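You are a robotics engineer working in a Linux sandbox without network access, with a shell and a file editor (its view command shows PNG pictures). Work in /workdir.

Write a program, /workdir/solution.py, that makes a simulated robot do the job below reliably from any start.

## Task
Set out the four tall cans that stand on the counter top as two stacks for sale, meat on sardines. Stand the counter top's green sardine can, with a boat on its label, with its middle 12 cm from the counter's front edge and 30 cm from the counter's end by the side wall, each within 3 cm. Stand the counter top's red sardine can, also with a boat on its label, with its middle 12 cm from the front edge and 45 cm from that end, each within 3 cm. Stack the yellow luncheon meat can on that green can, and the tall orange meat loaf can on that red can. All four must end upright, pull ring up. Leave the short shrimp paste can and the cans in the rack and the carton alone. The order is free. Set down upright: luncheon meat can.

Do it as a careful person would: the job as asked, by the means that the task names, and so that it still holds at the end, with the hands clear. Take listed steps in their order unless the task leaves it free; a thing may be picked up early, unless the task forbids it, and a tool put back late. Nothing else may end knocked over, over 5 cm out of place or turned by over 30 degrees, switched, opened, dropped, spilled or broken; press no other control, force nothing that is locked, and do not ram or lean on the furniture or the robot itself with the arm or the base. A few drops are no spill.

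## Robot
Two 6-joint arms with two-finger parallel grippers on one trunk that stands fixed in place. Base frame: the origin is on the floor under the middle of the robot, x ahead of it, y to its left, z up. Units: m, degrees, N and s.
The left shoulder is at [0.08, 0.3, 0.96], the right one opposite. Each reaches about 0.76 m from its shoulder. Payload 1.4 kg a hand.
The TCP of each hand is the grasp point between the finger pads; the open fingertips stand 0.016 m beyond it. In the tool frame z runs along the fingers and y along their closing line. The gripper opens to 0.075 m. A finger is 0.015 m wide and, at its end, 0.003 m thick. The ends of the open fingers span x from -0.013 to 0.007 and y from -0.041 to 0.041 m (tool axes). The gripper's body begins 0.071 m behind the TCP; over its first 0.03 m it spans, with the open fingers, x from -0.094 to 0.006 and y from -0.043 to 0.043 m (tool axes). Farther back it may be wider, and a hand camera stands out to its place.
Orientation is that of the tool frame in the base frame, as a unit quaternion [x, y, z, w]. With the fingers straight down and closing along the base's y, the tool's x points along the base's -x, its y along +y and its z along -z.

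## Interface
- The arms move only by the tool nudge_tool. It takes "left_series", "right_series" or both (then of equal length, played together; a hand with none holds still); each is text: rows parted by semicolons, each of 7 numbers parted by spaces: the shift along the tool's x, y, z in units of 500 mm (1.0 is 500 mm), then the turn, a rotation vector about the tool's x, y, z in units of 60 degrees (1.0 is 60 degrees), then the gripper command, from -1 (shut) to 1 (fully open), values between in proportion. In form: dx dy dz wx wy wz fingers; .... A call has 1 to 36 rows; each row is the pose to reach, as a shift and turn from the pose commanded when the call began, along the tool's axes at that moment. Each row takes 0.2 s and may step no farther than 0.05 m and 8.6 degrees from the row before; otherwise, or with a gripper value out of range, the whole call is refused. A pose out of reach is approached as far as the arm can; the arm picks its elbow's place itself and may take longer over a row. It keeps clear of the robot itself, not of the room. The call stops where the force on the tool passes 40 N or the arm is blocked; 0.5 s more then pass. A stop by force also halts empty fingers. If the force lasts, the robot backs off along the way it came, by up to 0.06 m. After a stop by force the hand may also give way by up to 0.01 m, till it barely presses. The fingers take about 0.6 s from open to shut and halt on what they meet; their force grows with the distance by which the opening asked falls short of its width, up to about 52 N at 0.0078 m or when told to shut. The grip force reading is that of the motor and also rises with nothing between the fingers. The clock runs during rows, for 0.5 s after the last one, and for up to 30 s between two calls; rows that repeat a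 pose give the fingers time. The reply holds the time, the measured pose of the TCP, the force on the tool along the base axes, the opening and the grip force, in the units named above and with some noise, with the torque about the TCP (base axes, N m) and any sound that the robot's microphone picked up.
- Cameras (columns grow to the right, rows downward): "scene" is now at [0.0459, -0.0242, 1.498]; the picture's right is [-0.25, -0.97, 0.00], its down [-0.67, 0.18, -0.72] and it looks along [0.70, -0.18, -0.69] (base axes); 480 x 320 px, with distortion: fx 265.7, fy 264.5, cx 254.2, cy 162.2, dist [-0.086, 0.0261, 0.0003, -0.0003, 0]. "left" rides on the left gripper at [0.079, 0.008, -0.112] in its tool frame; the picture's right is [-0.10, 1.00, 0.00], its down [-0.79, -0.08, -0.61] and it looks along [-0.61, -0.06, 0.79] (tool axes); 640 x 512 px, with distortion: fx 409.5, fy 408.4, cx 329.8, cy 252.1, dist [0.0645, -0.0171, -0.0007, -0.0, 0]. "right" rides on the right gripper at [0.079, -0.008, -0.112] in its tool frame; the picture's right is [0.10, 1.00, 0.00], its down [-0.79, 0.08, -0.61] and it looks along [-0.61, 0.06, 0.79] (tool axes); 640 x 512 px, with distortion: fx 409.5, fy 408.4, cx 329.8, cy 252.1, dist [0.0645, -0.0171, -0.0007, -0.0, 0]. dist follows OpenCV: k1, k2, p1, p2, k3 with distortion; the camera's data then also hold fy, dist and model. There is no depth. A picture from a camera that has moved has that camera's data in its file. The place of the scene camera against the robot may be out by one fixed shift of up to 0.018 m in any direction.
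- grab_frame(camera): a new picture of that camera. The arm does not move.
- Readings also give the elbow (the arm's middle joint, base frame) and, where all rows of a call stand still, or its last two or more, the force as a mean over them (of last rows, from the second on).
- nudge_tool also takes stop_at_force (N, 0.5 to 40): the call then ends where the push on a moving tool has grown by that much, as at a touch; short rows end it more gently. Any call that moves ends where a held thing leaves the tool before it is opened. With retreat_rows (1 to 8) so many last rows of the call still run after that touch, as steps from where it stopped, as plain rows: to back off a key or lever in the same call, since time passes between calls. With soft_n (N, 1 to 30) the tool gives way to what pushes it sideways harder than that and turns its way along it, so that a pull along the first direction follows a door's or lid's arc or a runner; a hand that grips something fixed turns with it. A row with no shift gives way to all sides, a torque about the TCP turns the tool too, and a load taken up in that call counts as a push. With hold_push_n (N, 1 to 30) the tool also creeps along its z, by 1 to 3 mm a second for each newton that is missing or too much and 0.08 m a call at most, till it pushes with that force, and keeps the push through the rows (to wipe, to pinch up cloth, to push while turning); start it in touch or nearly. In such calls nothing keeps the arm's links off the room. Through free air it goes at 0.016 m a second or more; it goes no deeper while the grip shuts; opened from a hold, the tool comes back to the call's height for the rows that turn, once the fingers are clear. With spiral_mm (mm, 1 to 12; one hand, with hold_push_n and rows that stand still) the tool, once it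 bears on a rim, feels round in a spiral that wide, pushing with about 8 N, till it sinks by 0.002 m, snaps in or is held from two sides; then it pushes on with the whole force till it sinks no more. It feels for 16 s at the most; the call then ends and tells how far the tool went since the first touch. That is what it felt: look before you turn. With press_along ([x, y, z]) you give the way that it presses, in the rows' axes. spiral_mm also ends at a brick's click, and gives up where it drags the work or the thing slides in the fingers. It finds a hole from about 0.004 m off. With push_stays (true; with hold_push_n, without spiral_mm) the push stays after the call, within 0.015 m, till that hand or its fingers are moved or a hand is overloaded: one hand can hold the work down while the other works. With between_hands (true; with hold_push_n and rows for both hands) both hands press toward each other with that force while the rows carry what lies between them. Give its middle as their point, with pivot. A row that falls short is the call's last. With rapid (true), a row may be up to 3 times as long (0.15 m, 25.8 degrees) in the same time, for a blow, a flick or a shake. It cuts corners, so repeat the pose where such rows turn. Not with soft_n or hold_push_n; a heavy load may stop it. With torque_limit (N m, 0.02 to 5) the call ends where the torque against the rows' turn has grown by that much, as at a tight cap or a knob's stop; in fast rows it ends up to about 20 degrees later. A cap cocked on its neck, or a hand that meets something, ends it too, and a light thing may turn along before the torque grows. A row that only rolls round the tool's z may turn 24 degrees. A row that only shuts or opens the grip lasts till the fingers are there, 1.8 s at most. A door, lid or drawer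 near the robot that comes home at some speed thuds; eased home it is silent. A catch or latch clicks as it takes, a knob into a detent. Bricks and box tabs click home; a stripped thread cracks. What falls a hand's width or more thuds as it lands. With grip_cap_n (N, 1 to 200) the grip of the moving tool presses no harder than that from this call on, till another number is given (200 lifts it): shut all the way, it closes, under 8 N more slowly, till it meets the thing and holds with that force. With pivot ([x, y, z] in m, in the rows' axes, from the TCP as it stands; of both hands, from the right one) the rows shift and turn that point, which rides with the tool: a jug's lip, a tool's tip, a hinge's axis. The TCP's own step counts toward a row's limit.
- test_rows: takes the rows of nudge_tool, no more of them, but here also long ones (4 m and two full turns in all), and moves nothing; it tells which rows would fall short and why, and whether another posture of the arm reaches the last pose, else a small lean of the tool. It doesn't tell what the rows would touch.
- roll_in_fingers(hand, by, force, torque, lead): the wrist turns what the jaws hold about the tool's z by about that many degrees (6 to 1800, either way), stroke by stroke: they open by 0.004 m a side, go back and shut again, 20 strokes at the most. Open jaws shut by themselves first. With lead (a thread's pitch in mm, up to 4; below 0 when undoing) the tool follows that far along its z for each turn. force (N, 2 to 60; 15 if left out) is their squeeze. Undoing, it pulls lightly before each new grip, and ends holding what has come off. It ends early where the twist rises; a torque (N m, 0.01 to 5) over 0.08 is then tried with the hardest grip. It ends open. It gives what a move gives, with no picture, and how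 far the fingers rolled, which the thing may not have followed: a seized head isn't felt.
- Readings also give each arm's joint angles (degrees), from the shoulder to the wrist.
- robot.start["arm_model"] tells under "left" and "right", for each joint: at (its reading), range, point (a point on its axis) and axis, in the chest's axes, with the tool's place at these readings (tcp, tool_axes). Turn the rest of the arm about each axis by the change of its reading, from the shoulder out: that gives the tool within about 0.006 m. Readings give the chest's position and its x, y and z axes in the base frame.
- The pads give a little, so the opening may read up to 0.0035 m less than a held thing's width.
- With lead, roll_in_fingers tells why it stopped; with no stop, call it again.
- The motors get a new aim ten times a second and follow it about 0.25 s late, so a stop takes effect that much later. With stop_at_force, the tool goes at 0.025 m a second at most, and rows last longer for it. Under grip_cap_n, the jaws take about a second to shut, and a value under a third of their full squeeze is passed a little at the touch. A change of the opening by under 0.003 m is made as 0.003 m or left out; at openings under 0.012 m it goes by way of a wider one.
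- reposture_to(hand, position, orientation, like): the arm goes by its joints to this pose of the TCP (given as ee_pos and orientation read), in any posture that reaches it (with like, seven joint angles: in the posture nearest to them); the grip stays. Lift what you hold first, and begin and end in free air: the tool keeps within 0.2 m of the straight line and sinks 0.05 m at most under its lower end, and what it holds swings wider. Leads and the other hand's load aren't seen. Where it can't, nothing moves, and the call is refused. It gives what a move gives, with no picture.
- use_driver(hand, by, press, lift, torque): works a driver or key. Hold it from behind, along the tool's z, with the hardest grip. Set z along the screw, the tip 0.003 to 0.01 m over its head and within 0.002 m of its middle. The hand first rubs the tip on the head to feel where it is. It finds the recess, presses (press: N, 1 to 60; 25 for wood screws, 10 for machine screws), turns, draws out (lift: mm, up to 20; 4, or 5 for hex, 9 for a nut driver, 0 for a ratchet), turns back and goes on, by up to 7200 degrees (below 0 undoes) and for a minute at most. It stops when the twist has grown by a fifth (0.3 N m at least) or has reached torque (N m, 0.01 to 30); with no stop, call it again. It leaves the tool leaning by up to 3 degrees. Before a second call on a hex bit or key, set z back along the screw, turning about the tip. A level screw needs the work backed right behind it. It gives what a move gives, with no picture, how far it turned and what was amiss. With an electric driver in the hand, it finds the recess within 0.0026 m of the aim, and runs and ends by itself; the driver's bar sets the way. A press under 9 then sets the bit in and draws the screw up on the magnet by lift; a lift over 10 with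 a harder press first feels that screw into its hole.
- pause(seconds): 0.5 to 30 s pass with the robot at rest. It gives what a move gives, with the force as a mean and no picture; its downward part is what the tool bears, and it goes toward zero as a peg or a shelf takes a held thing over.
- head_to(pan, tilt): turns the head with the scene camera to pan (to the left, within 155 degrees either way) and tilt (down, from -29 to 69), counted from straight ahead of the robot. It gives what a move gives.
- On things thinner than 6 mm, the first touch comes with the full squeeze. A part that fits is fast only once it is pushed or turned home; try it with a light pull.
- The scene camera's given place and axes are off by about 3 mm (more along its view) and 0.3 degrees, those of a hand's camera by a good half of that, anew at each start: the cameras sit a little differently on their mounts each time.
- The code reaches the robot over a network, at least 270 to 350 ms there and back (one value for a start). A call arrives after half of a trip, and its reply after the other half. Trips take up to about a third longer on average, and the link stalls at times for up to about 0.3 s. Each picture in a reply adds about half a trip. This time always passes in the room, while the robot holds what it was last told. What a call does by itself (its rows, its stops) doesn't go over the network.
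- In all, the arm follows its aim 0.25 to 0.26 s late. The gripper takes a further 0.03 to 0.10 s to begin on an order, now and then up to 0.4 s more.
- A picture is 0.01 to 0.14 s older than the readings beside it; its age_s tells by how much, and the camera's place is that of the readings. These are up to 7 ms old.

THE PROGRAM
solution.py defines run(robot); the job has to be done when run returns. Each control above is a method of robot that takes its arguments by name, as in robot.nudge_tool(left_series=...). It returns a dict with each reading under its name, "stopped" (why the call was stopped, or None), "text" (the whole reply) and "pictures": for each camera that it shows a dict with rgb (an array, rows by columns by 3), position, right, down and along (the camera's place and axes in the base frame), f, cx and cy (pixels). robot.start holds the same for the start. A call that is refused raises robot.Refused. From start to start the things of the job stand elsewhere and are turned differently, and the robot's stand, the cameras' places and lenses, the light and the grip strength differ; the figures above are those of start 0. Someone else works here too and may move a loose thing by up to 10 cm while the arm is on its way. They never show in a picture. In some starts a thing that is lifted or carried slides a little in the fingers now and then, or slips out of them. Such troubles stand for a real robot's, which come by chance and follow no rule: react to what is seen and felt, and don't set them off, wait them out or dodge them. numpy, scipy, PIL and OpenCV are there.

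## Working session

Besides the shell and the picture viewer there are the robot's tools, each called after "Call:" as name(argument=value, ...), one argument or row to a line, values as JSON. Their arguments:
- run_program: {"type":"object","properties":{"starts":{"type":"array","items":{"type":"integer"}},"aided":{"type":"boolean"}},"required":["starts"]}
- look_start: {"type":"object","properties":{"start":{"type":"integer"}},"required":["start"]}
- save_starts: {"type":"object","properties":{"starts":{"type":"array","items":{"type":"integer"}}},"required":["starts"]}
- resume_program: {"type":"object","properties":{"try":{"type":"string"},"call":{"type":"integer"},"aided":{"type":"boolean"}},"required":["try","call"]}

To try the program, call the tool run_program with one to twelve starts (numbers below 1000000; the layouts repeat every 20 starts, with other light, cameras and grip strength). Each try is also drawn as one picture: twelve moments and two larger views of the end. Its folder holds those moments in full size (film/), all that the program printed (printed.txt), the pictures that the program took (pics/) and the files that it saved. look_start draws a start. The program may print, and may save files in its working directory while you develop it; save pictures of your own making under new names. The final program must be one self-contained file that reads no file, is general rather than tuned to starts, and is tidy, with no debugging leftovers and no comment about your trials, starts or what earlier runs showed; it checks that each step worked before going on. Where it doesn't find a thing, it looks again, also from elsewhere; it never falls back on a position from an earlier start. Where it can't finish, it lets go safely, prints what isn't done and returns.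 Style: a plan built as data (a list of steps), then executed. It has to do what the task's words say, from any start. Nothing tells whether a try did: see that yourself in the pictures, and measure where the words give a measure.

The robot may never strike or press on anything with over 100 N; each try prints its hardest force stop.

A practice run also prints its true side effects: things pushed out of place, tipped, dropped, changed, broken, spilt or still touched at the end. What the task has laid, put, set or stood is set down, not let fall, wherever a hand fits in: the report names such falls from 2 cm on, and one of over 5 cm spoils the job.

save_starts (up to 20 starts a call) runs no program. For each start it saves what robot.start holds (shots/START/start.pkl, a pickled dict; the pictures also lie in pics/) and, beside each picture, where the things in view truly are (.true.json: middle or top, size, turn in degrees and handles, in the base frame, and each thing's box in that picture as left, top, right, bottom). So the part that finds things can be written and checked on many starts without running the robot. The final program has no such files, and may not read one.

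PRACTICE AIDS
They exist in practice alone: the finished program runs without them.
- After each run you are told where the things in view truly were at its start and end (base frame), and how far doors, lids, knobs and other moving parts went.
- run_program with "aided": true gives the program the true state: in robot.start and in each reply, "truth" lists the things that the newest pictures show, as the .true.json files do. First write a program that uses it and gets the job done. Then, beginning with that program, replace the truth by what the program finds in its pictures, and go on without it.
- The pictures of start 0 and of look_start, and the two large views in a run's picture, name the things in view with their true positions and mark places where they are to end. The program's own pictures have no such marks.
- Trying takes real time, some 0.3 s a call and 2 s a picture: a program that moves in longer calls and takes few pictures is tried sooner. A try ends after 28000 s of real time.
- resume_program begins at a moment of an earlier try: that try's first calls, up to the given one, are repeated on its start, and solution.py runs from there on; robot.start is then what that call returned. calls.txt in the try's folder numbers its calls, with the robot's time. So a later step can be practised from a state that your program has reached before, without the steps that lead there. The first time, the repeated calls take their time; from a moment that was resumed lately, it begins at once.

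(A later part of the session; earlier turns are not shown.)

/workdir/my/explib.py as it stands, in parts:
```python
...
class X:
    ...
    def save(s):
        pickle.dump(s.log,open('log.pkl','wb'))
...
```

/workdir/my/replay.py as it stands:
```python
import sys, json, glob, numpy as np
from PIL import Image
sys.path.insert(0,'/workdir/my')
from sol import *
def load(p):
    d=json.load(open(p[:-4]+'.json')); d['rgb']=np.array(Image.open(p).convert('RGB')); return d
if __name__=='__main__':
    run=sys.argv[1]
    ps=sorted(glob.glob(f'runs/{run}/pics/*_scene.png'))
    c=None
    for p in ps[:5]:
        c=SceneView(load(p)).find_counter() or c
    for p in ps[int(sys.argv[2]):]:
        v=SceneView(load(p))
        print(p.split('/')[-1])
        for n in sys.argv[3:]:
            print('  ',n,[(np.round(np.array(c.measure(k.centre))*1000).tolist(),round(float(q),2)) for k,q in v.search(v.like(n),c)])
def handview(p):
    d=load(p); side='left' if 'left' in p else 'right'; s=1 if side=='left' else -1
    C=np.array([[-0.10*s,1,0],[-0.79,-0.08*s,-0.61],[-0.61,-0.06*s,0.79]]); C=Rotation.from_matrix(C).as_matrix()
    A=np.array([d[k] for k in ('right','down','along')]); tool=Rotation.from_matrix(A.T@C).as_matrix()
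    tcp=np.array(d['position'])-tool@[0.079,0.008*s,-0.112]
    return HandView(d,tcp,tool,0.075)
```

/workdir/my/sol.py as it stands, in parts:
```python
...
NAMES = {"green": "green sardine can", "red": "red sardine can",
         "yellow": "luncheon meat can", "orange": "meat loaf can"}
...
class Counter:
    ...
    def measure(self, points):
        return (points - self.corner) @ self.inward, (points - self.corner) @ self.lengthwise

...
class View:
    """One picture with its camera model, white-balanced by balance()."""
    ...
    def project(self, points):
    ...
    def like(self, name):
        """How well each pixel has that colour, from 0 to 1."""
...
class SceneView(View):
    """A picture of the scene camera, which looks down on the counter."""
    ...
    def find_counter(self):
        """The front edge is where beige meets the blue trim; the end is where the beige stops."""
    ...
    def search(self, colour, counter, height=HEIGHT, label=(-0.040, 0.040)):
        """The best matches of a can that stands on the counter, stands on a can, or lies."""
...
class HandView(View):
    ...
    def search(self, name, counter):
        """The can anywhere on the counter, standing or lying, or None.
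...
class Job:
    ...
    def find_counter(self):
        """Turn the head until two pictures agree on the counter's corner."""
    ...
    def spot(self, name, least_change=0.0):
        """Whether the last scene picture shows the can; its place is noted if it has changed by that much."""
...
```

Call:
run_program(
  starts=[110,111,112,113,114,115,116,117,118,119],
  aided=false,
)

```text
start 110: the program ran to its end; ended at 340 s after 180 calls; force stops 0; side effects: none; picture: runs/028_start110/film.png
truly, at the start (base frame, m): boat-label sardine can middle [0.545, -0.118, 0.964], turned -110.0 degrees; counter top top [0.62, 0.3, 0.92], turned -90.0 degrees; boat-label sardine can middle [0.522, 0.203, 0.964], turned 60.0 degrees; luncheon meat can middle [0.571, -0.015, 0.964], turned 39.0 degrees; meat loaf can middle [0.58, 0.12, 0.964], turned -90.0 degrees; card drawer middle [0.498, 0.582, 0.848], slid to 0.0 (shut 0.0, open 0.28); price card middle [0.68, -0.2, 0.92], turned -82.0 degrees; sardine carton front flap middle [0.643, 0.55, 0.983], turned to 248.0 degrees (shut 0.0, open 252.0); cloth drawer middle [0.498, 0.009, 0.848], slid to 0.0 (shut 0.0, open 0.28)
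truly, at the end (base frame, m): boat-label sardine can middle [0.464, -0.015, 0.964], turned -111.0 degrees; counter top top [0.62, 0.3, 0.92], turned -90.0 degrees; boat-label sardine can middle [0.465, 0.126, 0.964], turned 68.0 degrees; luncheon meat can middle [0.464, -0.016, 1.051], turned -6.0 degrees; meat loaf can middle [0.465, 0.126, 1.051], turned -53.0 degrees; card drawer middle [0.498, 0.582, 0.848], slid to 0.0 (shut 0.0, open 0.28); sardine carton front flap middle [0.643, 0.55, 0.983], turned to 248.0 degrees (shut 0.0, open 252.0)
truly, parts that move: card drawer slides from 0 (shut) to 280 (open) mm: 0 at the start, 0 to 0 on the way, 0 at the end; sardine carton front flap turns from 0 (shut) to 252 (open) degrees: 248 at the start, 248 to 248 on the way, 248 at the end; cloth drawer slides from 0 (shut) to 280 (open) mm: 0 at the start, 0 to 0 on the way, 0 at the end; sardine carton right flap turns from 0 (shut) to 194 (open) degrees: 186 at the start, 186 to 186 on the way, 186 at the end
Both stacks stand.

start 111: the program ran to its end; ended at 323 s after 170 calls; force stops 0; side effects: none; picture: runs/028_start111/film.png
truly, at the start (base frame, m): boat-label sardine can middle [0.529, -0.16, 0.964], turned 77.0 degrees; counter top top [0.62, 0.25, 0.92], turned -90.0 degrees; boat-label sardine can middle [0.526, 0.181, 0.964], turned -74.0 degrees; luncheon meat can middle [0.565, -0.065, 0.964], turned 53.0 degrees; meat loaf can middle [0.584, 0.082, 0.964], turned -67.0 degrees; card drawer middle [0.498, 0.532, 0.848], slid to 0.0 (shut 0.0, open 0.28); sardine carton front flap middle [0.643, 0.5, 0.983], turned to 248.0 degrees (shut 0.0, open 252.0); cloth drawer middle [0.498, -0.041, 0.848], slid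 to 0.0 (shut 0.0, open 0.28)
truly, at the end (base frame, m): boat-label sardine can middle [0.466, -0.071, 0.964], turned 76.0 degrees; counter top top [0.62, 0.25, 0.92], turned -90.0 degrees; boat-label sardine can middle [0.466, 0.077, 0.964], turned -74.0 degrees; luncheon meat can middle [0.467, -0.069, 1.051], turned 53.0 degrees; meat loaf can middle [0.466, 0.076, 1.051], turned -30.0 degrees; card drawer middle [0.498, 0.532, 0.848], slid to 0.0 (shut 0.0, open 0.28); sardine carton front flap middle [0.643, 0.5, 0.983], turned to 248.0 degrees (shut 0.0, open 252.0)
truly, parts that move: card drawer slides from 0 (shut) to 280 (open) mm: 0 at the start, 0 to 0 on the way, 0 at the end; sardine carton front flap turns from 0 (shut) to 252 (open) degrees: 248 at the start, 248 to 248 on the way, 248 at the end; cloth drawer slides from 0 (shut) to 280 (open) mm: 0 at the start, 0 to 0 on the way, 0 at the end; sardine carton right flap turns from 0 (shut) to 194 (open) degrees: 186 at the start, 186 to 186 on the way, 186 at the end
Both stacks stand.

start 112: the program ran to its end; ended at 276 s after 147 calls; force stops 0; side effects: none; picture: runs/028_start112/film.png
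truly, at the start (base frame, m): boat-label sardine can middle [0.547, -0.066, 0.964], turned 79.0 degrees; counter top top [0.62, 0.35, 0.92], turned -90.0 degrees; boat-label sardine can middle [0.525, 0.25, 0.964], turned 124.0 degrees; luncheon meat can middle [0.577, 0.035, 0.964], turned -152.0 degrees; meat loaf can middle [0.58, 0.17, 0.964], turned -90.0 degrees; card drawer middle [0.498, 0.632, 0.848], slid to 0.0 (shut 0.0, open 0.28); price card middle [0.68, -0.15, 0.92], turned -82.0 degrees; sardine carton front flap middle [0.643, 0.6, 0.983], turned to 248.0 degrees (shut 0.0, open 252.0)
truly, at the end (base frame, m): boat-label sardine can middle [0.463, 0.045, 0.964], turned 64.0 degrees; counter top top [0.62, 0.35, 0.92], turned -90.0 degrees; boat-label sardine can middle [0.461, 0.184, 0.964], turned 153.0 degrees; luncheon meat can middle [0.463, 0.046, 1.051], turned 172.0 degrees; meat loaf can middle [0.463, 0.183, 1.051], turned -75.0 degrees; cloth drawer middle [0.498, 0.059, 0.848], slid to 0.0 (shut 0.0, open 0.28)
truly, parts that move: card drawer slides from 0 (shut) to 280 (open) mm: 0 at the start, 0 to 0 on the way, 0 at the end; sardine carton front flap turns from 0 (shut) to 252 (open) degrees: 248 at the start, 248 to 248 on the way, 248 at the end; cloth drawer slides from 0 (shut) to 280 (open) mm: 0 at the start, 0 to 0 on the way, 0 at the end; sardine carton right flap turns from 0 (shut) to 194 (open) degrees: 186 at the start, 186 to 186 on the way, 186 at the end
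Could not move the red sardine can: the left hand's camera does not see the red sardine can.
Both stacks stand.

start 113: the program ran to its end; ended at 409 s after 206 calls; force stops 0; side effects: none; picture: runs/028_start113/film.png
truly, at the start (base frame, m): boat-label sardine can middle [0.539, -0.181, 0.964], turned 142.0 degrees; counter top top [0.62, 0.2, 0.92], turned -90.0 degrees; boat-label sardine can middle [0.533, 0.129, 0.964], turned 2.0 degrees; luncheon meat can middle [0.575, -0.09, 0.964], turned 53.0 degrees; meat loaf can middle [0.571, 0.023, 0.964], turned -140.0 degrees; card drawer middle [0.498, 0.482, 0.848], slid to 0.0 (shut 0.0, open 0.28); sardine carton front flap middle [0.643, 0.45, 0.983], turned to 248.0 degrees (shut 0.0, open 252.0)
truly, at the end (base frame, m): boat-label sardine can middle [0.46, -0.118, 0.964], turned 158.0 degrees; counter top top [0.62, 0.2, 0.92], turned -90.0 degrees; boat-label sardine can middle [0.463, 0.019, 0.964], turned 2.0 degrees; luncheon meat can middle [0.461, -0.117, 1.051], turned 62.0 degrees; meat loaf can middle [0.462, 0.021, 1.051], turned -159.0 degrees; card drawer middle [0.498, 0.482, 0.848], slid to 0.0 (shut 0.0, open 0.28); sardine carton front flap middle [0.643, 0.45, 0.983], turned to 248.0 degrees (shut 0.0, open 252.0); cloth drawer middle [0.498, -0.091, 0.848], slid to 0.0 (shut 0.0, open 0.28); price card middle [0.68, -0.3, 0.92], turned -82.0 degrees
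truly, parts that move: card drawer slides from 0 (shut) to 280 (open) mm: 0 at the start, 0 to 0 on the way, 0 at the end; sardine carton front flap turns from 0 (shut) to 252 (open) degrees: 248 at the start, 248 to 248 on the way, 248 at the end; cloth drawer slides from 0 (shut) to 280 (open) mm: 0 at the start, 0 to 0 on the way, 0 at the end; sardine carton right flap turns from 0 (shut) to 194 (open) degrees: 186 at the start, 186 to 186 on the way, 186 at the end
Could not move the green sardine can: the right hand's camera does not see the green sardine can.
Could not move the meat loaf can: the left hand stopped: stopped in row 7 (left hand): the held thing left the tool; the commanded pose is now the measured one.
Both stacks stand.

start 114: the program ran to its end; ended at 339 s after 185 calls; force stops 0; side effects: none; picture: runs/028_start114/film.png
truly, at the start (base frame, m): boat-label sardine can middle [0.529, -0.162, 0.964], turned -19.0 degrees; counter top top [0.62, 0.25, 0.92], turned -90.0 degrees; boat-label sardine can middle [0.551, 0.162, 0.964], turned 147.0 degrees; luncheon meat can middle [0.578, -0.063, 0.964], turned -103.0 degrees; meat loaf can middle [0.561, 0.068, 0.964], turned -47.0 degrees; card drawer middle [0.498, 0.532, 0.848], slid to 0.0 (shut 0.0, open 0.28); sardine carton front flap middle [0.643, 0.5, 0.983], turned to 248.0 degrees (shut 0.0, open 252.0); cloth drawer middle [0.498, -0.041, 0.848], slid to 0.0 (shut 0.0, open 0.28); sardine carton right flap middle [0.755, 0.329, 1.017], turned to 186.0 degrees (shut 0.0, open 194.0)
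truly, at the end (base frame, m): boat-label sardine can middle [0.464, -0.06, 0.964], turned -26.0 degrees; counter top top [0.62, 0.25, 0.92], turned -90.0 degrees; boat-label sardine can middle [0.469, 0.081, 0.964], turned 147.0 degrees; luncheon meat can middle [0.467, -0.058, 1.051], turned -148.0 degrees; meat loaf can middle [0.471, 0.083, 1.051], turned -40.0 degrees; card drawer middle [0.498, 0.532, 0.848], slid to 0.0 (shut 0.0, open 0.28); sardine carton front flap middle [0.643, 0.5, 0.983], turned to 248.0 degrees (shut 0.0, open 252.0)
truly, parts that move: card drawer slides from 0 (shut) to 280 (open) mm: 0 at the start, 0 to 0 on the way, 0 at the end; sardine carton front flap turns from 0 (shut) to 252 (open) degrees: 248 at the start, 248 to 248 on the way, 248 at the end; cloth drawer slides from 0 (shut) to 280 (open) mm: 0 at the start, 0 to 0 on the way, 0 at the end; sardine carton right flap turns from 0 (shut) to 194 (open) degrees: 186 at the start, 186 to 186 on the way, 186 at the end
Could not move the meat loaf can: the meat loaf can has moved.
Both stacks stand.

start 115: the program ran to its end; ended at 285 s after 151 calls; force stops 0; side effects: none; picture: runs/028_start115/film.png
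truly, at the start (base frame, m): boat-label sardine can middle [0.545, -0.135, 0.964], turned -126.0 degrees; counter top top [0.62, 0.25, 0.92], turned -90.0 degrees; boat-label sardine can middle [0.576, 0.173, 0.964], turned -15.0 degrees; luncheon meat can middle [0.6, -0.048, 0.964], turned -143.0 degrees; meat loaf can middle [0.599, 0.07, 0.964], turned 44.0 degrees; card drawer middle [0.498, 0.532, 0.848], slid to 0.0 (shut 0.0, open 0.28); sardine carton front flap middle [0.643, 0.5, 0.983], turned to 248.0 degrees (shut 0.0, open 252.0); cloth drawer middle [0.498, -0.041, 0.848], slid to 0.0 (shut 0.0, open 0.28)
truly, at the end (base frame, m): boat-label sardine can middle [0.459, -0.059, 0.964], turned -148.0 degrees; counter top top [0.62, 0.25, 0.92], turned -90.0 degrees; boat-label sardine can middle [0.457, 0.065, 0.964], turned -15.0 degrees; luncheon meat can middle [0.459, -0.059, 1.051], turned -150.0 degrees; meat loaf can middle [0.457, 0.064, 1.051], turned 44.0 degrees; card drawer middle [0.498, 0.532, 0.848], slid to 0.0 (shut 0.0, open 0.28); sardine carton front flap middle [0.643, 0.5, 0.983], turned to 248.0 degrees (shut 0.0, open 252.0)
truly, parts that move: card drawer slides from 0 (shut) to 280 (open) mm: 0 at the start, 0 to 0 on the way, 0 at the end; sardine carton front flap turns from 0 (shut) to 252 (open) degrees: 248 at the start, 248 to 248 on the way, 248 at the end; cloth drawer slides from 0 (shut) to 280 (open) mm: 0 at the start, 0 to 0 on the way, 0 at the end; sardine carton right flap turns from 0 (shut) to 194 (open) degrees: 186 at the start, 186 to 186 on the way, 186 at the end
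Both stacks stand.

start 116: the program ran to its end; ended at 654 s after 352 calls; force stops 0; side effects: none; picture: runs/028_start116/film.png
truly, at the start (base frame, m): boat-label sardine can middle [0.588, -0.181, 0.964], turned -120.0 degrees; counter top top [0.67, 0.2, 0.92], turned -90.0 degrees; boat-label sardine can middle [0.603, 0.111, 0.964], turned 82.0 degrees; luncheon meat can middle [0.63, -0.1, 0.964], turned -90.0 degrees; meat loaf can middle [0.614, 0.021, 0.964], turned 26.0 degrees; card drawer middle [0.548, 0.482, 0.848], slid to 0.0 (shut 0.0, open 0.28); cloth drawer middle [0.548, -0.091, 0.848], slid to 0.0 (shut 0.0, open 0.28); price card middle [0.73, -0.3, 0.92], turned -82.0 degrees; sardine carton front flap middle [0.693, 0.45, 0.983], turned to 248.0 degrees (shut 0.0, open 252.0); end cupboard right door middle [0.388, -0.23, 0.455], turned to 0.0 degrees (shut 0.0, open 100.0); inner cupboard right door middle [0.388, 0.343, 0.455], turned to 0.0 degrees (shut 0.0, open 100.0)
truly, at the end (base frame, m): boat-label sardine can middle [0.508, -0.133, 0.964], turned -96.0 degrees; counter top top [0.67, 0.2, 0.92], turned -90.0 degrees; boat-label sardine can middle [0.514, 0.028, 0.964], turned 112.0 degrees; luncheon meat can middle [0.506, -0.131, 1.051], turned -140.0 degrees; meat loaf can middle [0.515, 0.028, 1.051], turned 27.0 degrees; card drawer middle [0.548, 0.482, 0.848], slid to 0.0 (shut 0.0, open 0.28); sardine carton front flap middle [0.693, 0.45, 0.983], turned to 248.0 degrees (shut 0.0, open 252.0); cloth drawer middle [0.548, -0.091, 0.848], slid to 0.0 (shut 0.0, open 0.28)
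truly, parts that move: card drawer slides from 0 (shut) to 280 (open) mm: 0 at the start, 0 to 0 on the way, 0 at the end; cloth drawer slides from 0 (shut) to 280 (open) mm: 0 at the start, 0 to 0 on the way, 0 at the end; sardine carton front flap turns from 0 (shut) to 252 (open) degrees: 248 at the start, 248 to 248 on the way, 248 at the end; end cupboard right door turns from 0 (shut) to 100 (open) degrees: 0 at the start, 0 to 0 on the way, 0 at the end; inner cupboard right door turns from 0 (shut) to 100 (open) degrees: 0 at the start, 0 to 0 on the way, 0 at the end; sardine carton right flap turns from 0 (shut) to 194 (open) degrees: 186 at the start, 186 to 186 on the way, 186 at the end
Could not move the meat loaf can: the right hand's camera does not see the meat loaf can.
Could not move the luncheon meat can: the luncheon meat can has slid too far down in the fingers.
Both stacks stand.

start 117: the program ran to its end; ended at 952 s after 464 calls; force stops 0; side effects: none; picture: runs/028_start117/film.png
truly, at the start (base frame, m): boat-label sardine can middle [0.542, -0.093, 0.964], turned 98.0 degrees; boat-label sardine can middle [0.533, 0.232, 0.964], turned 44.0 degrees; luncheon meat can middle [0.568, -0.014, 0.964], turned -107.0 degrees; meat loaf can middle [0.569, 0.13, 0.964], turned -4.0 degrees; card drawer middle [0.498, 0.582, 0.848], slid to 0.0 (shut 0.0, open 0.28); price card middle [0.68, -0.2, 0.92], turned -82.0 degrees; sardine carton front flap middle [0.643, 0.55, 0.983], turned to 248.0 degrees (shut 0.0, open 252.0); cloth drawer middle [0.498, 0.009, 0.848], slid to 0.0 (shut 0.0, open 0.28)
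truly, at the end (base frame, m): boat-label sardine can middle [0.464, -0.013, 0.964], turned 92.0 degrees; counter top top [0.62, 0.3, 0.92], turned -90.0 degrees; boat-label sardine can middle [0.458, 0.134, 0.964], turned 44.0 degrees; luncheon meat can middle [0.467, -0.011, 1.051], turned -106.0 degrees; meat loaf can middle [0.457, 0.135, 1.051], turned -78.0 degrees; card drawer middle [0.498, 0.582, 0.848], slid to 0.0 (shut 0.0, open 0.28); sardine carton front flap middle [0.643, 0.55, 0.983], turned to 248.0 degrees (shut 0.0, open 252.0)
truly, parts that move: card drawer slides from 0 (shut) to 280 (open) mm: 0 at the start, 0 to 0 on the way, 0 at the end; sardine carton front flap turns from 0 (shut) to 252 (open) degrees: 248 at the start, 248 to 248 on the way, 248 at the end; cloth drawer slides from 0 (shut) to 280 (open) mm: 0 at the start, 0 to 0 on the way, 0 at the end; sardine carton right flap turns from 0 (shut) to 194 (open) degrees: 186 at the start, 186 to 186 on the way, 186 at the end
Could not move the meat loaf can: the left hand stopped: stopped in row 15 (left hand): the held thing left the tool; the commanded pose is now the measured one.
Could not move the green sardine can: the green sardine can has moved.
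Both stacks stand.

start 118: the program ran to its end; ended at 317 s after 176 calls; force stops 0; side effects: none; picture: runs/028_start118/film.png
truly, at the start (base frame, m): boat-label sardine can middle [0.538, -0.131, 0.964], turned -163.0 degrees; counter top top [0.62, 0.25, 0.92], turned -90.0 degrees; boat-label sardine can middle [0.53, 0.187, 0.964], turned -14.0 degrees; luncheon meat can middle [0.565, -0.032, 0.964], turned -73.0 degrees; meat loaf can middle [0.589, 0.079, 0.964], turned -43.0 degrees; card drawer middle [0.498, 0.532, 0.848], slid to 0.0 (shut 0.0, open 0.28); sardine carton front flap middle [0.643, 0.5, 0.983], turned to 248.0 degrees (shut 0.0, open 252.0); cloth drawer middle [0.498, -0.041, 0.848], slid to 0.0 (shut 0.0, open 0.28); sardine carton right flap middle [0.755, 0.329, 1.017], turned to 186.0 degrees (shut 0.0, open 194.0)
truly, at the end (base frame, m): boat-label sardine can middle [0.46, -0.068, 0.964], turned -164.0 degrees; counter top top [0.62, 0.25, 0.92], turned -90.0 degrees; boat-label sardine can middle [0.466, 0.075, 0.964], turned -14.0 degrees; luncheon meat can middle [0.46, -0.069, 1.051], turned -81.0 degrees; meat loaf can middle [0.464, 0.072, 1.051], turned -14.0 degrees; card drawer middle [0.498, 0.532, 0.848], slid to 0.0 (shut 0.0, open 0.28); sardine carton front flap middle [0.643, 0.5, 0.983], turned to 248.0 degrees (shut 0.0, open 252.0); price card middle [0.68, -0.25, 0.92], turned -82.0 degrees
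truly, parts that move: card drawer slides from 0 (shut) to 280 (open) mm: 0 at the start, 0 to 0 on the way, 0 at the end; sardine carton front flap turns from 0 (shut) to 252 (open) degrees: 248 at the start, 248 to 248 on the way, 248 at the end; cloth drawer slides from 0 (shut) to 280 (open) mm: 0 at the start, 0 to 0 on the way, 0 at the end; sardine carton right flap turns from 0 (shut) to 194 (open) degrees: 186 at the start, 186 to 186 on the way, 186 at the end
Both stacks stand.

start 119: the program ran to its end; ended at 318 s after 172 calls; force stops 0; side effects: none; picture: runs/028_start119/film.png
truly, at the start (base frame, m): boat-label sardine can middle [0.522, -0.149, 0.964], turned -177.0 degrees; counter top top [0.57, 0.25, 0.92], turned -90.0 degrees; boat-label sardine can middle [0.5, 0.17, 0.964], turned -42.0 degrees; luncheon meat can middle [0.543, -0.069, 0.964], turned -121.0 degrees; meat loaf can middle [0.549, 0.067, 0.964], turned 108.0 degrees; card drawer middle [0.448, 0.532, 0.848], slid to 0.0 (shut 0.0, open 0.28); sardine carton front flap middle [0.593, 0.5, 0.983], turned to 248.0 degrees (shut 0.0, open 252.0)
truly, at the end (base frame, m): boat-label sardine can middle [0.41, -0.059, 0.964], turned 169.0 degrees; counter top top [0.57, 0.25, 0.92], turned -90.0 degrees; boat-label sardine can middle [0.417, 0.079, 0.964], turned -42.0 degrees; luncheon meat can middle [0.412, -0.057, 1.051], turned -142.0 degrees; meat loaf can middle [0.417, 0.078, 1.051], turned 138.0 degrees; card drawer middle [0.448, 0.532, 0.848], slid to 0.0 (shut 0.0, open 0.28); sardine carton front flap middle [0.593, 0.5, 0.983], turned to 248.0 degrees (shut 0.0, open 252.0); price card middle [0.63, -0.25, 0.92], turned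 -82.0 degrees; cloth drawer middle [0.448, -0.041, 0.848], slid to 0.0 (shut 0.0, open 0.28); sardine carton right flap middle [0.705, 0.329, 1.017], turned to 186.0 degrees (shut 0.0, open 194.0)
truly, parts that move: card drawer slides from 0 (shut) to 280 (open) mm: 0 at the start, 0 to 0 on the way, 0 at the end; sardine carton front flap turns from 0 (shut) to 252 (open) degrees: 248 at the start, 248 to 248 on the way, 248 at the end; sardine carton right flap turns from 0 (shut) to 194 (open) degrees: 186 at the start, 186 to 186 on the way, 186 at the end; cloth drawer slides from 0 (shut) to 280 (open) mm: 0 at the start, 0 to 0 on the way, 0 at the end
Both stacks stand.
```

```bash
cd /workdir && md5sum solution.py && python3 - <<'EOF'
import numpy as np
E={110:((.62,.3),(.464,-.015),(.465,.126),(.464,-.016),(.465,.126)),
111:((.62,.25),(.466,-.071),(.466,.077),(.467,-.069),(.466,.076)),
112:((.62,.35),(.463,.045),(.461,.184),(.463,.046),(.463,.183)),
113:((.62,.2),(.46,-.118),(.463,.019),(.461,-.117),(.462,.021)),
114:((.62,.25),(.464,-.06),(.469,.081),(.467,-.058),(.471,.083)),
115:((.62,.25),(.459,-.059),(.457,.065),(.459,-.059),(.457,.064)),
116:((.67,.2),(.508,-.133),(.514,.028),(.506,-.131),(.515,.028)),
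117:((.62,.3),(.464,-.013),(.458,.134),(.467,-.011),(.457,.135)),
118:((.62,.25),(.46,-.068),(.466,.075),(.46,-.069),(.464,.072)),
119:((.57,.25),(.41,-.059),(.417,.079),(.412,-.057),(.417,.078))}
for s,v in E.items():
    c,g,r,y,o=map(np.array,v); k=c-[.282,.618]
    print(s,'green',((g-k-[.12,.30])*1000).round(),'red',((r-k-[.12,.45])*1000).round(),'upper off %.1f %.1f'%(np.linalg.norm(y-g)*1000,np.linalg.norm(o-r)*1000))
EOF
ls runs/028_start117 runs/028_start117/film; ls runs/028_start117/pics | grep -c png
```

```text
ba0ef7462ce208aefc933ede3ec6aae7  solution.py
110 green [6. 3.] red [ 7. -6.] upper off 1.0 0.0
111 green [ 8. -3.] red [ 8. -5.] upper off 2.2 1.0
112 green [ 5. 13.] red [3. 2.] upper off 1.0 2.2
113 green [2. 0.] red [  5. -13.] upper off 1.4 2.2
114 green [6. 8.] red [11. -1.] upper off 3.6 2.8
115 green [1. 9.] red [ -1. -17.] upper off 0.0 1.0
116 green [ -0. -15.] red [ 6. -4.] upper off 2.8 1.0
117 green [6. 5.] red [0. 2.] upper off 3.6 1.4
118 green [2. 0.] red [ 8. -7.] upper off 1.0 3.6
119 green [2. 9.] red [ 9. -3.] upper off 2.8 1.0
runs/028_start117:
calls.txt
film
film.png
pics
printed.txt
solution.py

runs/028_start117/film:
00_0s.png
01_54s.png
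02_96s.png
03_177s.png
04_302s.png
05_392s.png
06_496s.png
07_568s.png
08_670s.png
09_835s.png
10_890s.png
11_952s.png
192
```

View /workdir/runs/028_start117/film.png

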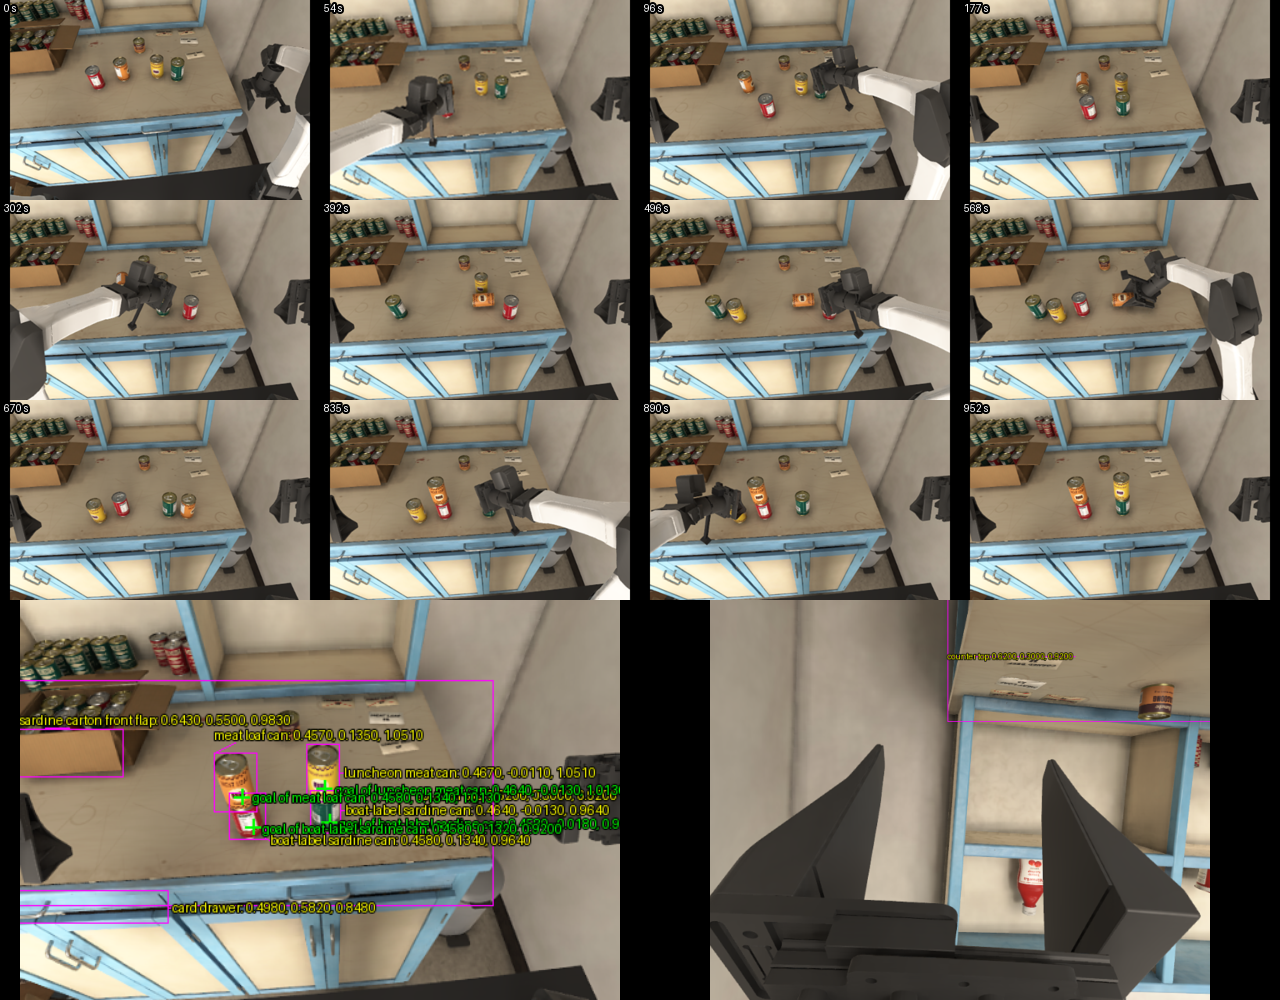

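```bash
cd /workdir && python3 - <<'EOF'
import glob,json,sys,numpy as np
from PIL import Image, ImageDraw
sys.path.insert(0,'my')
from replay import *
sheet=Image.new('RGB',(1500,720))
for i,s in enumerate(range(110,120)):
    p=sorted(glob.glob(f'runs/028_start{s}/pics/*_scene.png'))[-1]
    cy={110:.3,111:.25,112:.35,113:.2,114:.25,115:.25,116:.2,117:.3,118:.25,119:.25}[s]; cx={116:.67,119:.57}.get(s,.62)
    u,v=View(load(p)).project(np.array([[cx-.162,cy-.243,1.01]]))[0]
    im=Image.open(p).convert('RGB').crop((int(u-55),int(v-72),int(u+55),int(v+60))).resize((300,360),Image.LANCZOS)
    ImageDraw.Draw(im).text((4,4),str(s),fill='white'); sheet.paste(im,(300*(i%5),360*(i//5)))
sheet.save('my/ends028.png')
ps=[p for p in sorted(glob.glob('runs/028_start117/pics/*.png')) if 'scene' not in p]
print([p.split('/')[-1][:-4] for p in ps][-62:])
sheet=Image.new('RGB',(1600,1024))
for i,p in enumerate(ps[-50:-10:2]):
    im=Image.open(p).convert('RGB').resize((320,256)); ImageDraw.Draw(im).text((4,4),p.split('/')[-1],fill='white'); sheet.paste(im,(320*(i%5),256*(i//5)))
sheet.save('my/hand117.png')
EOF
```

```text
['338_left', '340_left', '343_left', '345_left', '348_left', '350_left', '366_right', '367_right', '369_right', '370_right', '372_right', '374_right', '376_right', '378_right', '381_right', '383_right', '398_right', '399_right', '401_right', '402_right', '404_right', '406_right', '408_right', '410_right', '413_right', '416_right', '417_right', '418_left', '422_right', '423_left', '425_right', '426_left', '434_right', '435_right', '437_right', '438_right', '440_right', '442_right', '444_right', '446_right', '449_right', '451_right', '465_left', '466_left', '468_left', '469_left', '471_left', '473_left', '475_left', '477_left', '480_left', '483_left', '484_left', '485_right',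 '488_left', '489_right', '491_left', '492_right', '494_left', '495_right', '497_left', '498_right']
```

View /workdir/my/ends028.png

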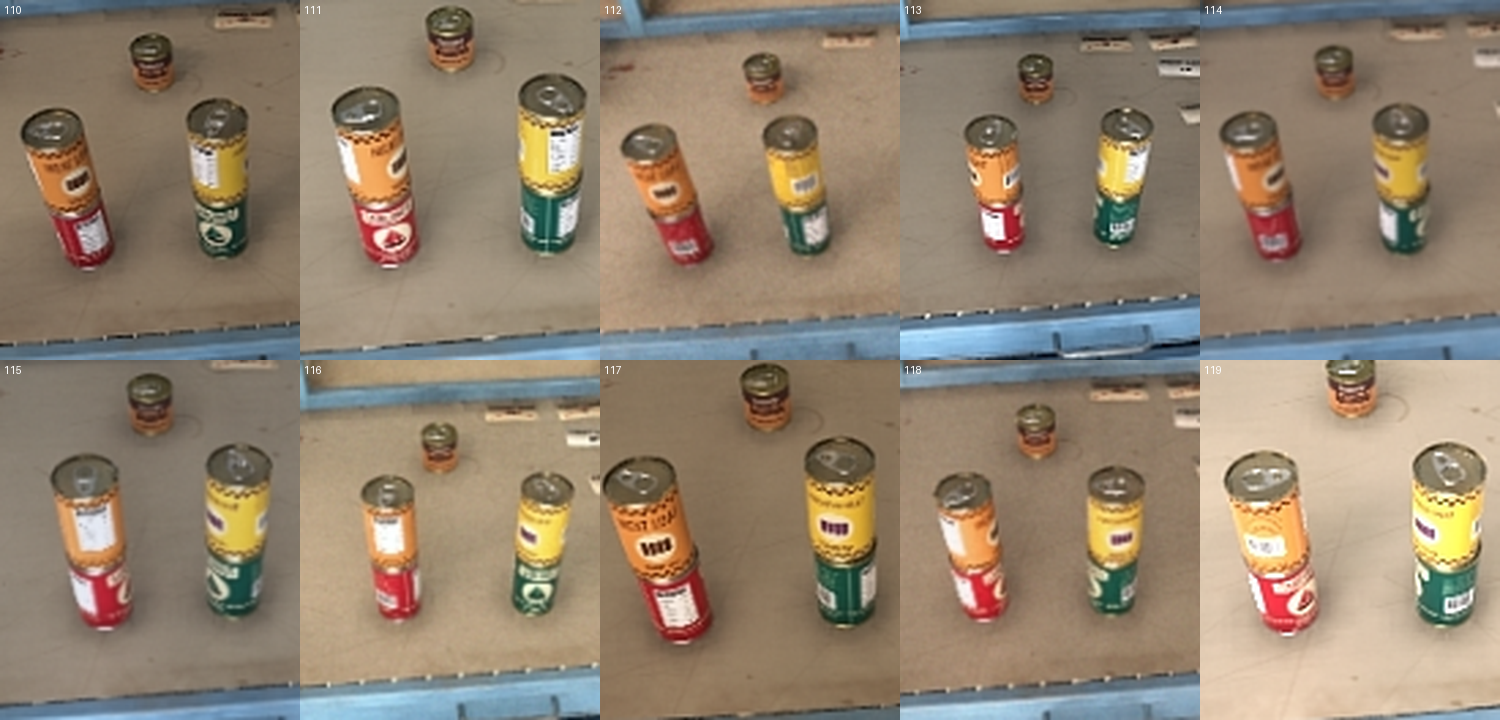

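View /workdir/my/hand117.png

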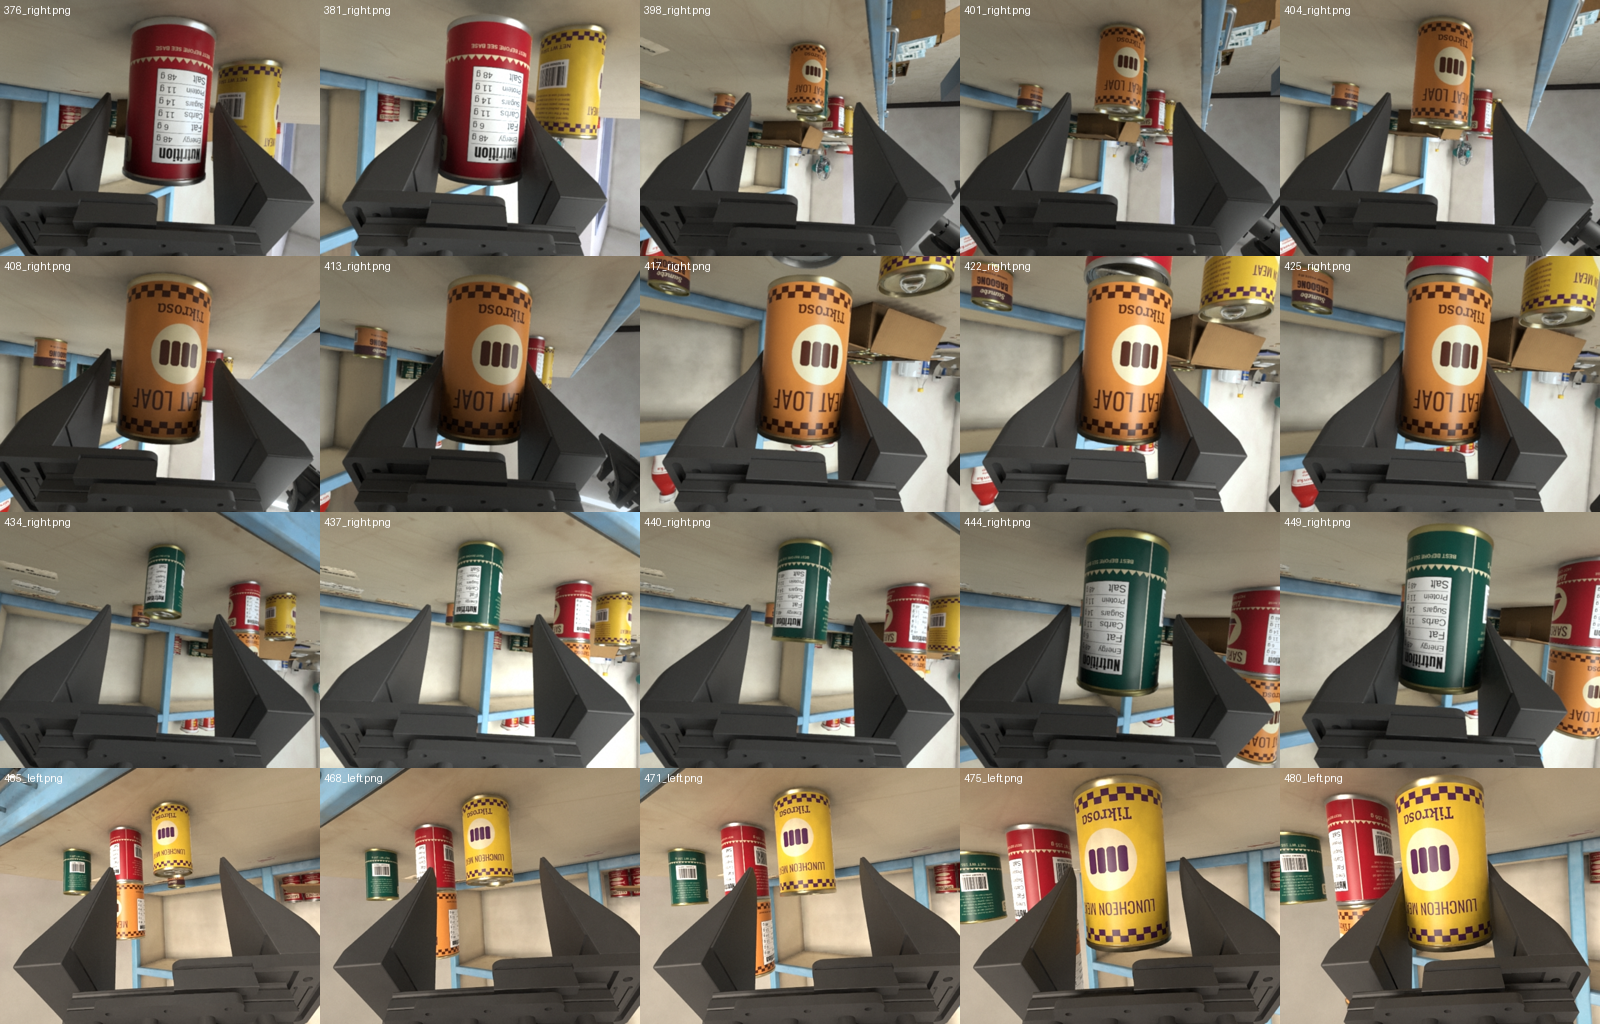

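```bash
cd /workdir && head -3 runs/028_start116/calls.txt | cut -c1-150; cat > my/hist.py <<'EOF'
import sys,glob; sys.path.insert(0,'my')
from replay import *
for run in sys.argv[1:]:
    ps=sorted(glob.glob(f'runs/{run}/pics/*_scene.png')); J=Job.__new__(Job); J.cans={}; J.rough=set(); J.counter=None
    for p in ps[:4]: J.counter=SceneView(load(p)).find_counter() or J.counter
    print(run)
    for p in ps[2:]:
        J.scene=SceneView(load(p)); b=dict(J.cans); out=''
        for n in NAMES:
            if J.spot(n,0.02) and J.cans[n] is not b.get(n):
                c=J.cans[n]; out+=' %s(%d,%d,%s)'%(n,*np.array(J.counter.measure(c.centre))*1000,'LIES' if not c.upright else 'up' if c.centre[2]<1 else 'stacked')
        if out: print('  ',p.split('/')[-1][:3],out,flush=True)
EOF
(OMP_NUM_THREADS=1 python3 my/hist.py 028_start112 028_start113 028_start117 > my/p1.txt & OMP_NUM_THREADS=1 python3 my/hist.py 028_start114 028_start116 > my/p2.txt; wait); cat my/p1.txt my/p2.txt
```

```text
1 1.9 s nudge_tool
2 5.8 s nudge_tool
3 7.8 s nudge_tool
028_start112
   009  green(209,197,up) red(185,516,up) yellow(237,300,up) orange(239,435,up)
   020  red(183,612,up)
   060  green(126,309,up)
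   099  red(121,449,up)
   138  yellow(123,311,stacked)
   174  orange(121,447,stacked)
028_start113
   007  green(203,238,up) red(197,555,up) yellow(237,332,up) orange(235,446,up)
   019  green(301,261,up)
   061  red(123,441,up)
   092  orange(225,425,up)
   130  yellow(196,127,up)
   171  orange(126,443,stacked)
   204  green(123,302,up)
   240  yellow(123,302,stacked)
028_start117
   009  green(204,225,up) red(194,554,up) yellow(229,304,up) orange(231,451,up)
   050  red(123,439,up) orange(263,540,up)
   090  green(122,304,up)
   119  orange(273,470,LIES)
   155  red(95,203,up)
   159  green(513,52,LIES) yellow(241,321,LIES) orange(326,359,LIES)
   161  green(121,304,up) yellow(229,304,up) orange(274,475,LIES)
   196  green(132,633,up)
   209  orange(344,762,LIES)
   226  orange(157,301,LIES)
   261  yellow(109,552,up)
   294  red(132,462,up)
   329  orange(105,214,up)
   364  green(116,279,up)
   432  orange(119,455,stacked)
   463  green(125,305,up)
   504  yellow(127,306,stacked)
028_start114
   007  green(190,205,up) red(211,529,up) yellow(237,304,up) orange(222,436,up)
   029  orange(158,416,up)
   068  orange(133,300,up)
   105  red(129,449,up)
   143  orange(130,450,stacked)
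   178  green(127,308,up)
   214  yellow(126,310,stacked)
028_start116
   010  green(201,236,up) red(217,530,up) yellow(241,318,up) orange(226,439,up)
   022  orange(298,427,up)
   064  green(129,302,up)
   140  red(122,433,up)
   210  yellow(105,212,up)
   244  green(104,538,up)
   284  orange(127,447,stacked)
   317  green(119,285,up)
   389  yellow(121,287,stacked)
```

View /workdir/runs/028_start116/film.png

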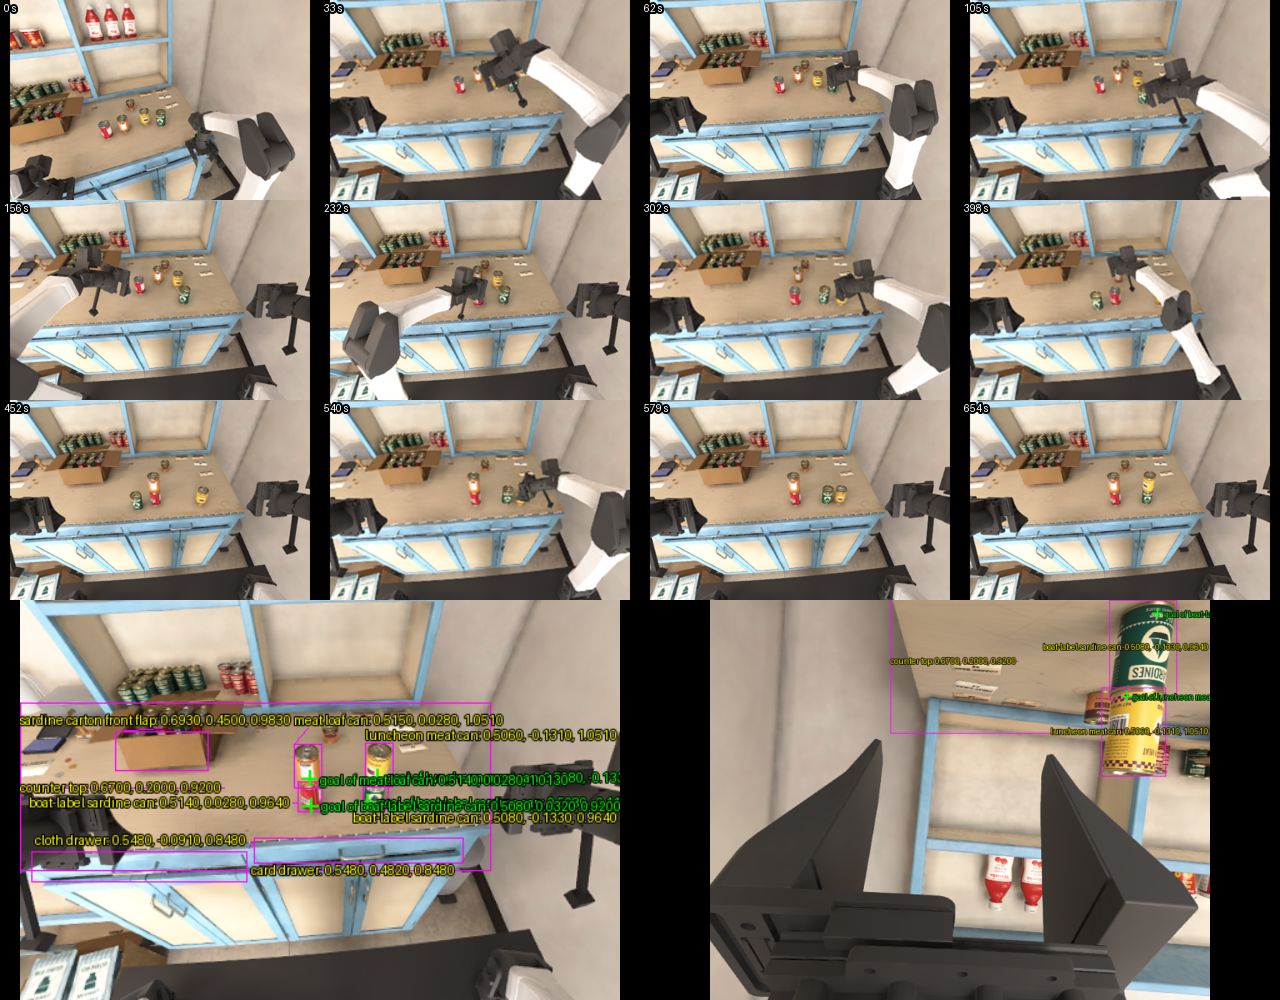

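```bash
cd /workdir && ls runs/028_start117/pics | grep png | sed -n '/^15[0-9]\|^16[0-3]/p' | tr '\n' ' '; python3 - <<'EOF'
import sys,glob; sys.path.insert(0,'my')
from replay import *
from PIL import ImageDraw
ps=sorted(glob.glob('runs/028_start117/pics/*_scene.png')); c=None
for p in ps[:4]: c=SceneView(load(p)).find_counter() or c
v=SceneView(load('runs/028_start117/pics/159_scene.png'))
im=Image.open('runs/028_start117/pics/159_scene.png').convert('RGB').resize((960,640),Image.LANCZOS); d=ImageDraw.Draw(im)
for n in ('green','yellow','orange'):
    r=v.search(v.like(n),c); print(n,[(np.round(np.array(c.measure(k.centre))*1000).tolist(),k.upright,round(float(q),2)) for k,q in r])
    k=r[2][0]; u,w=2*v.project(k.centre[None])[0]; d.ellipse((u-14,w-14,u+14,w+14),outline=n,width=2)
im.save('my/z.png')
EOF
```

```text
155_scene.png 158_left.png 159_scene.png 161_scene.png green [([-1.0, 145.0], np.True_, 0.82), ([461.0, 578.0], np.True_, 0.83), ([513.0, 52.0], np.False_, 0.88)]
yellow [([233.0, 345.0], np.True_, 0.96), ([184.0, 338.0], np.True_, 0.9), ([241.0, 321.0], np.False_, 1.05)]
orange [([355.0, 376.0], np.True_, 0.93), ([259.0, 351.0], np.True_, 0.87), ([327.0, 360.0], np.False_, 1.01)]
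```

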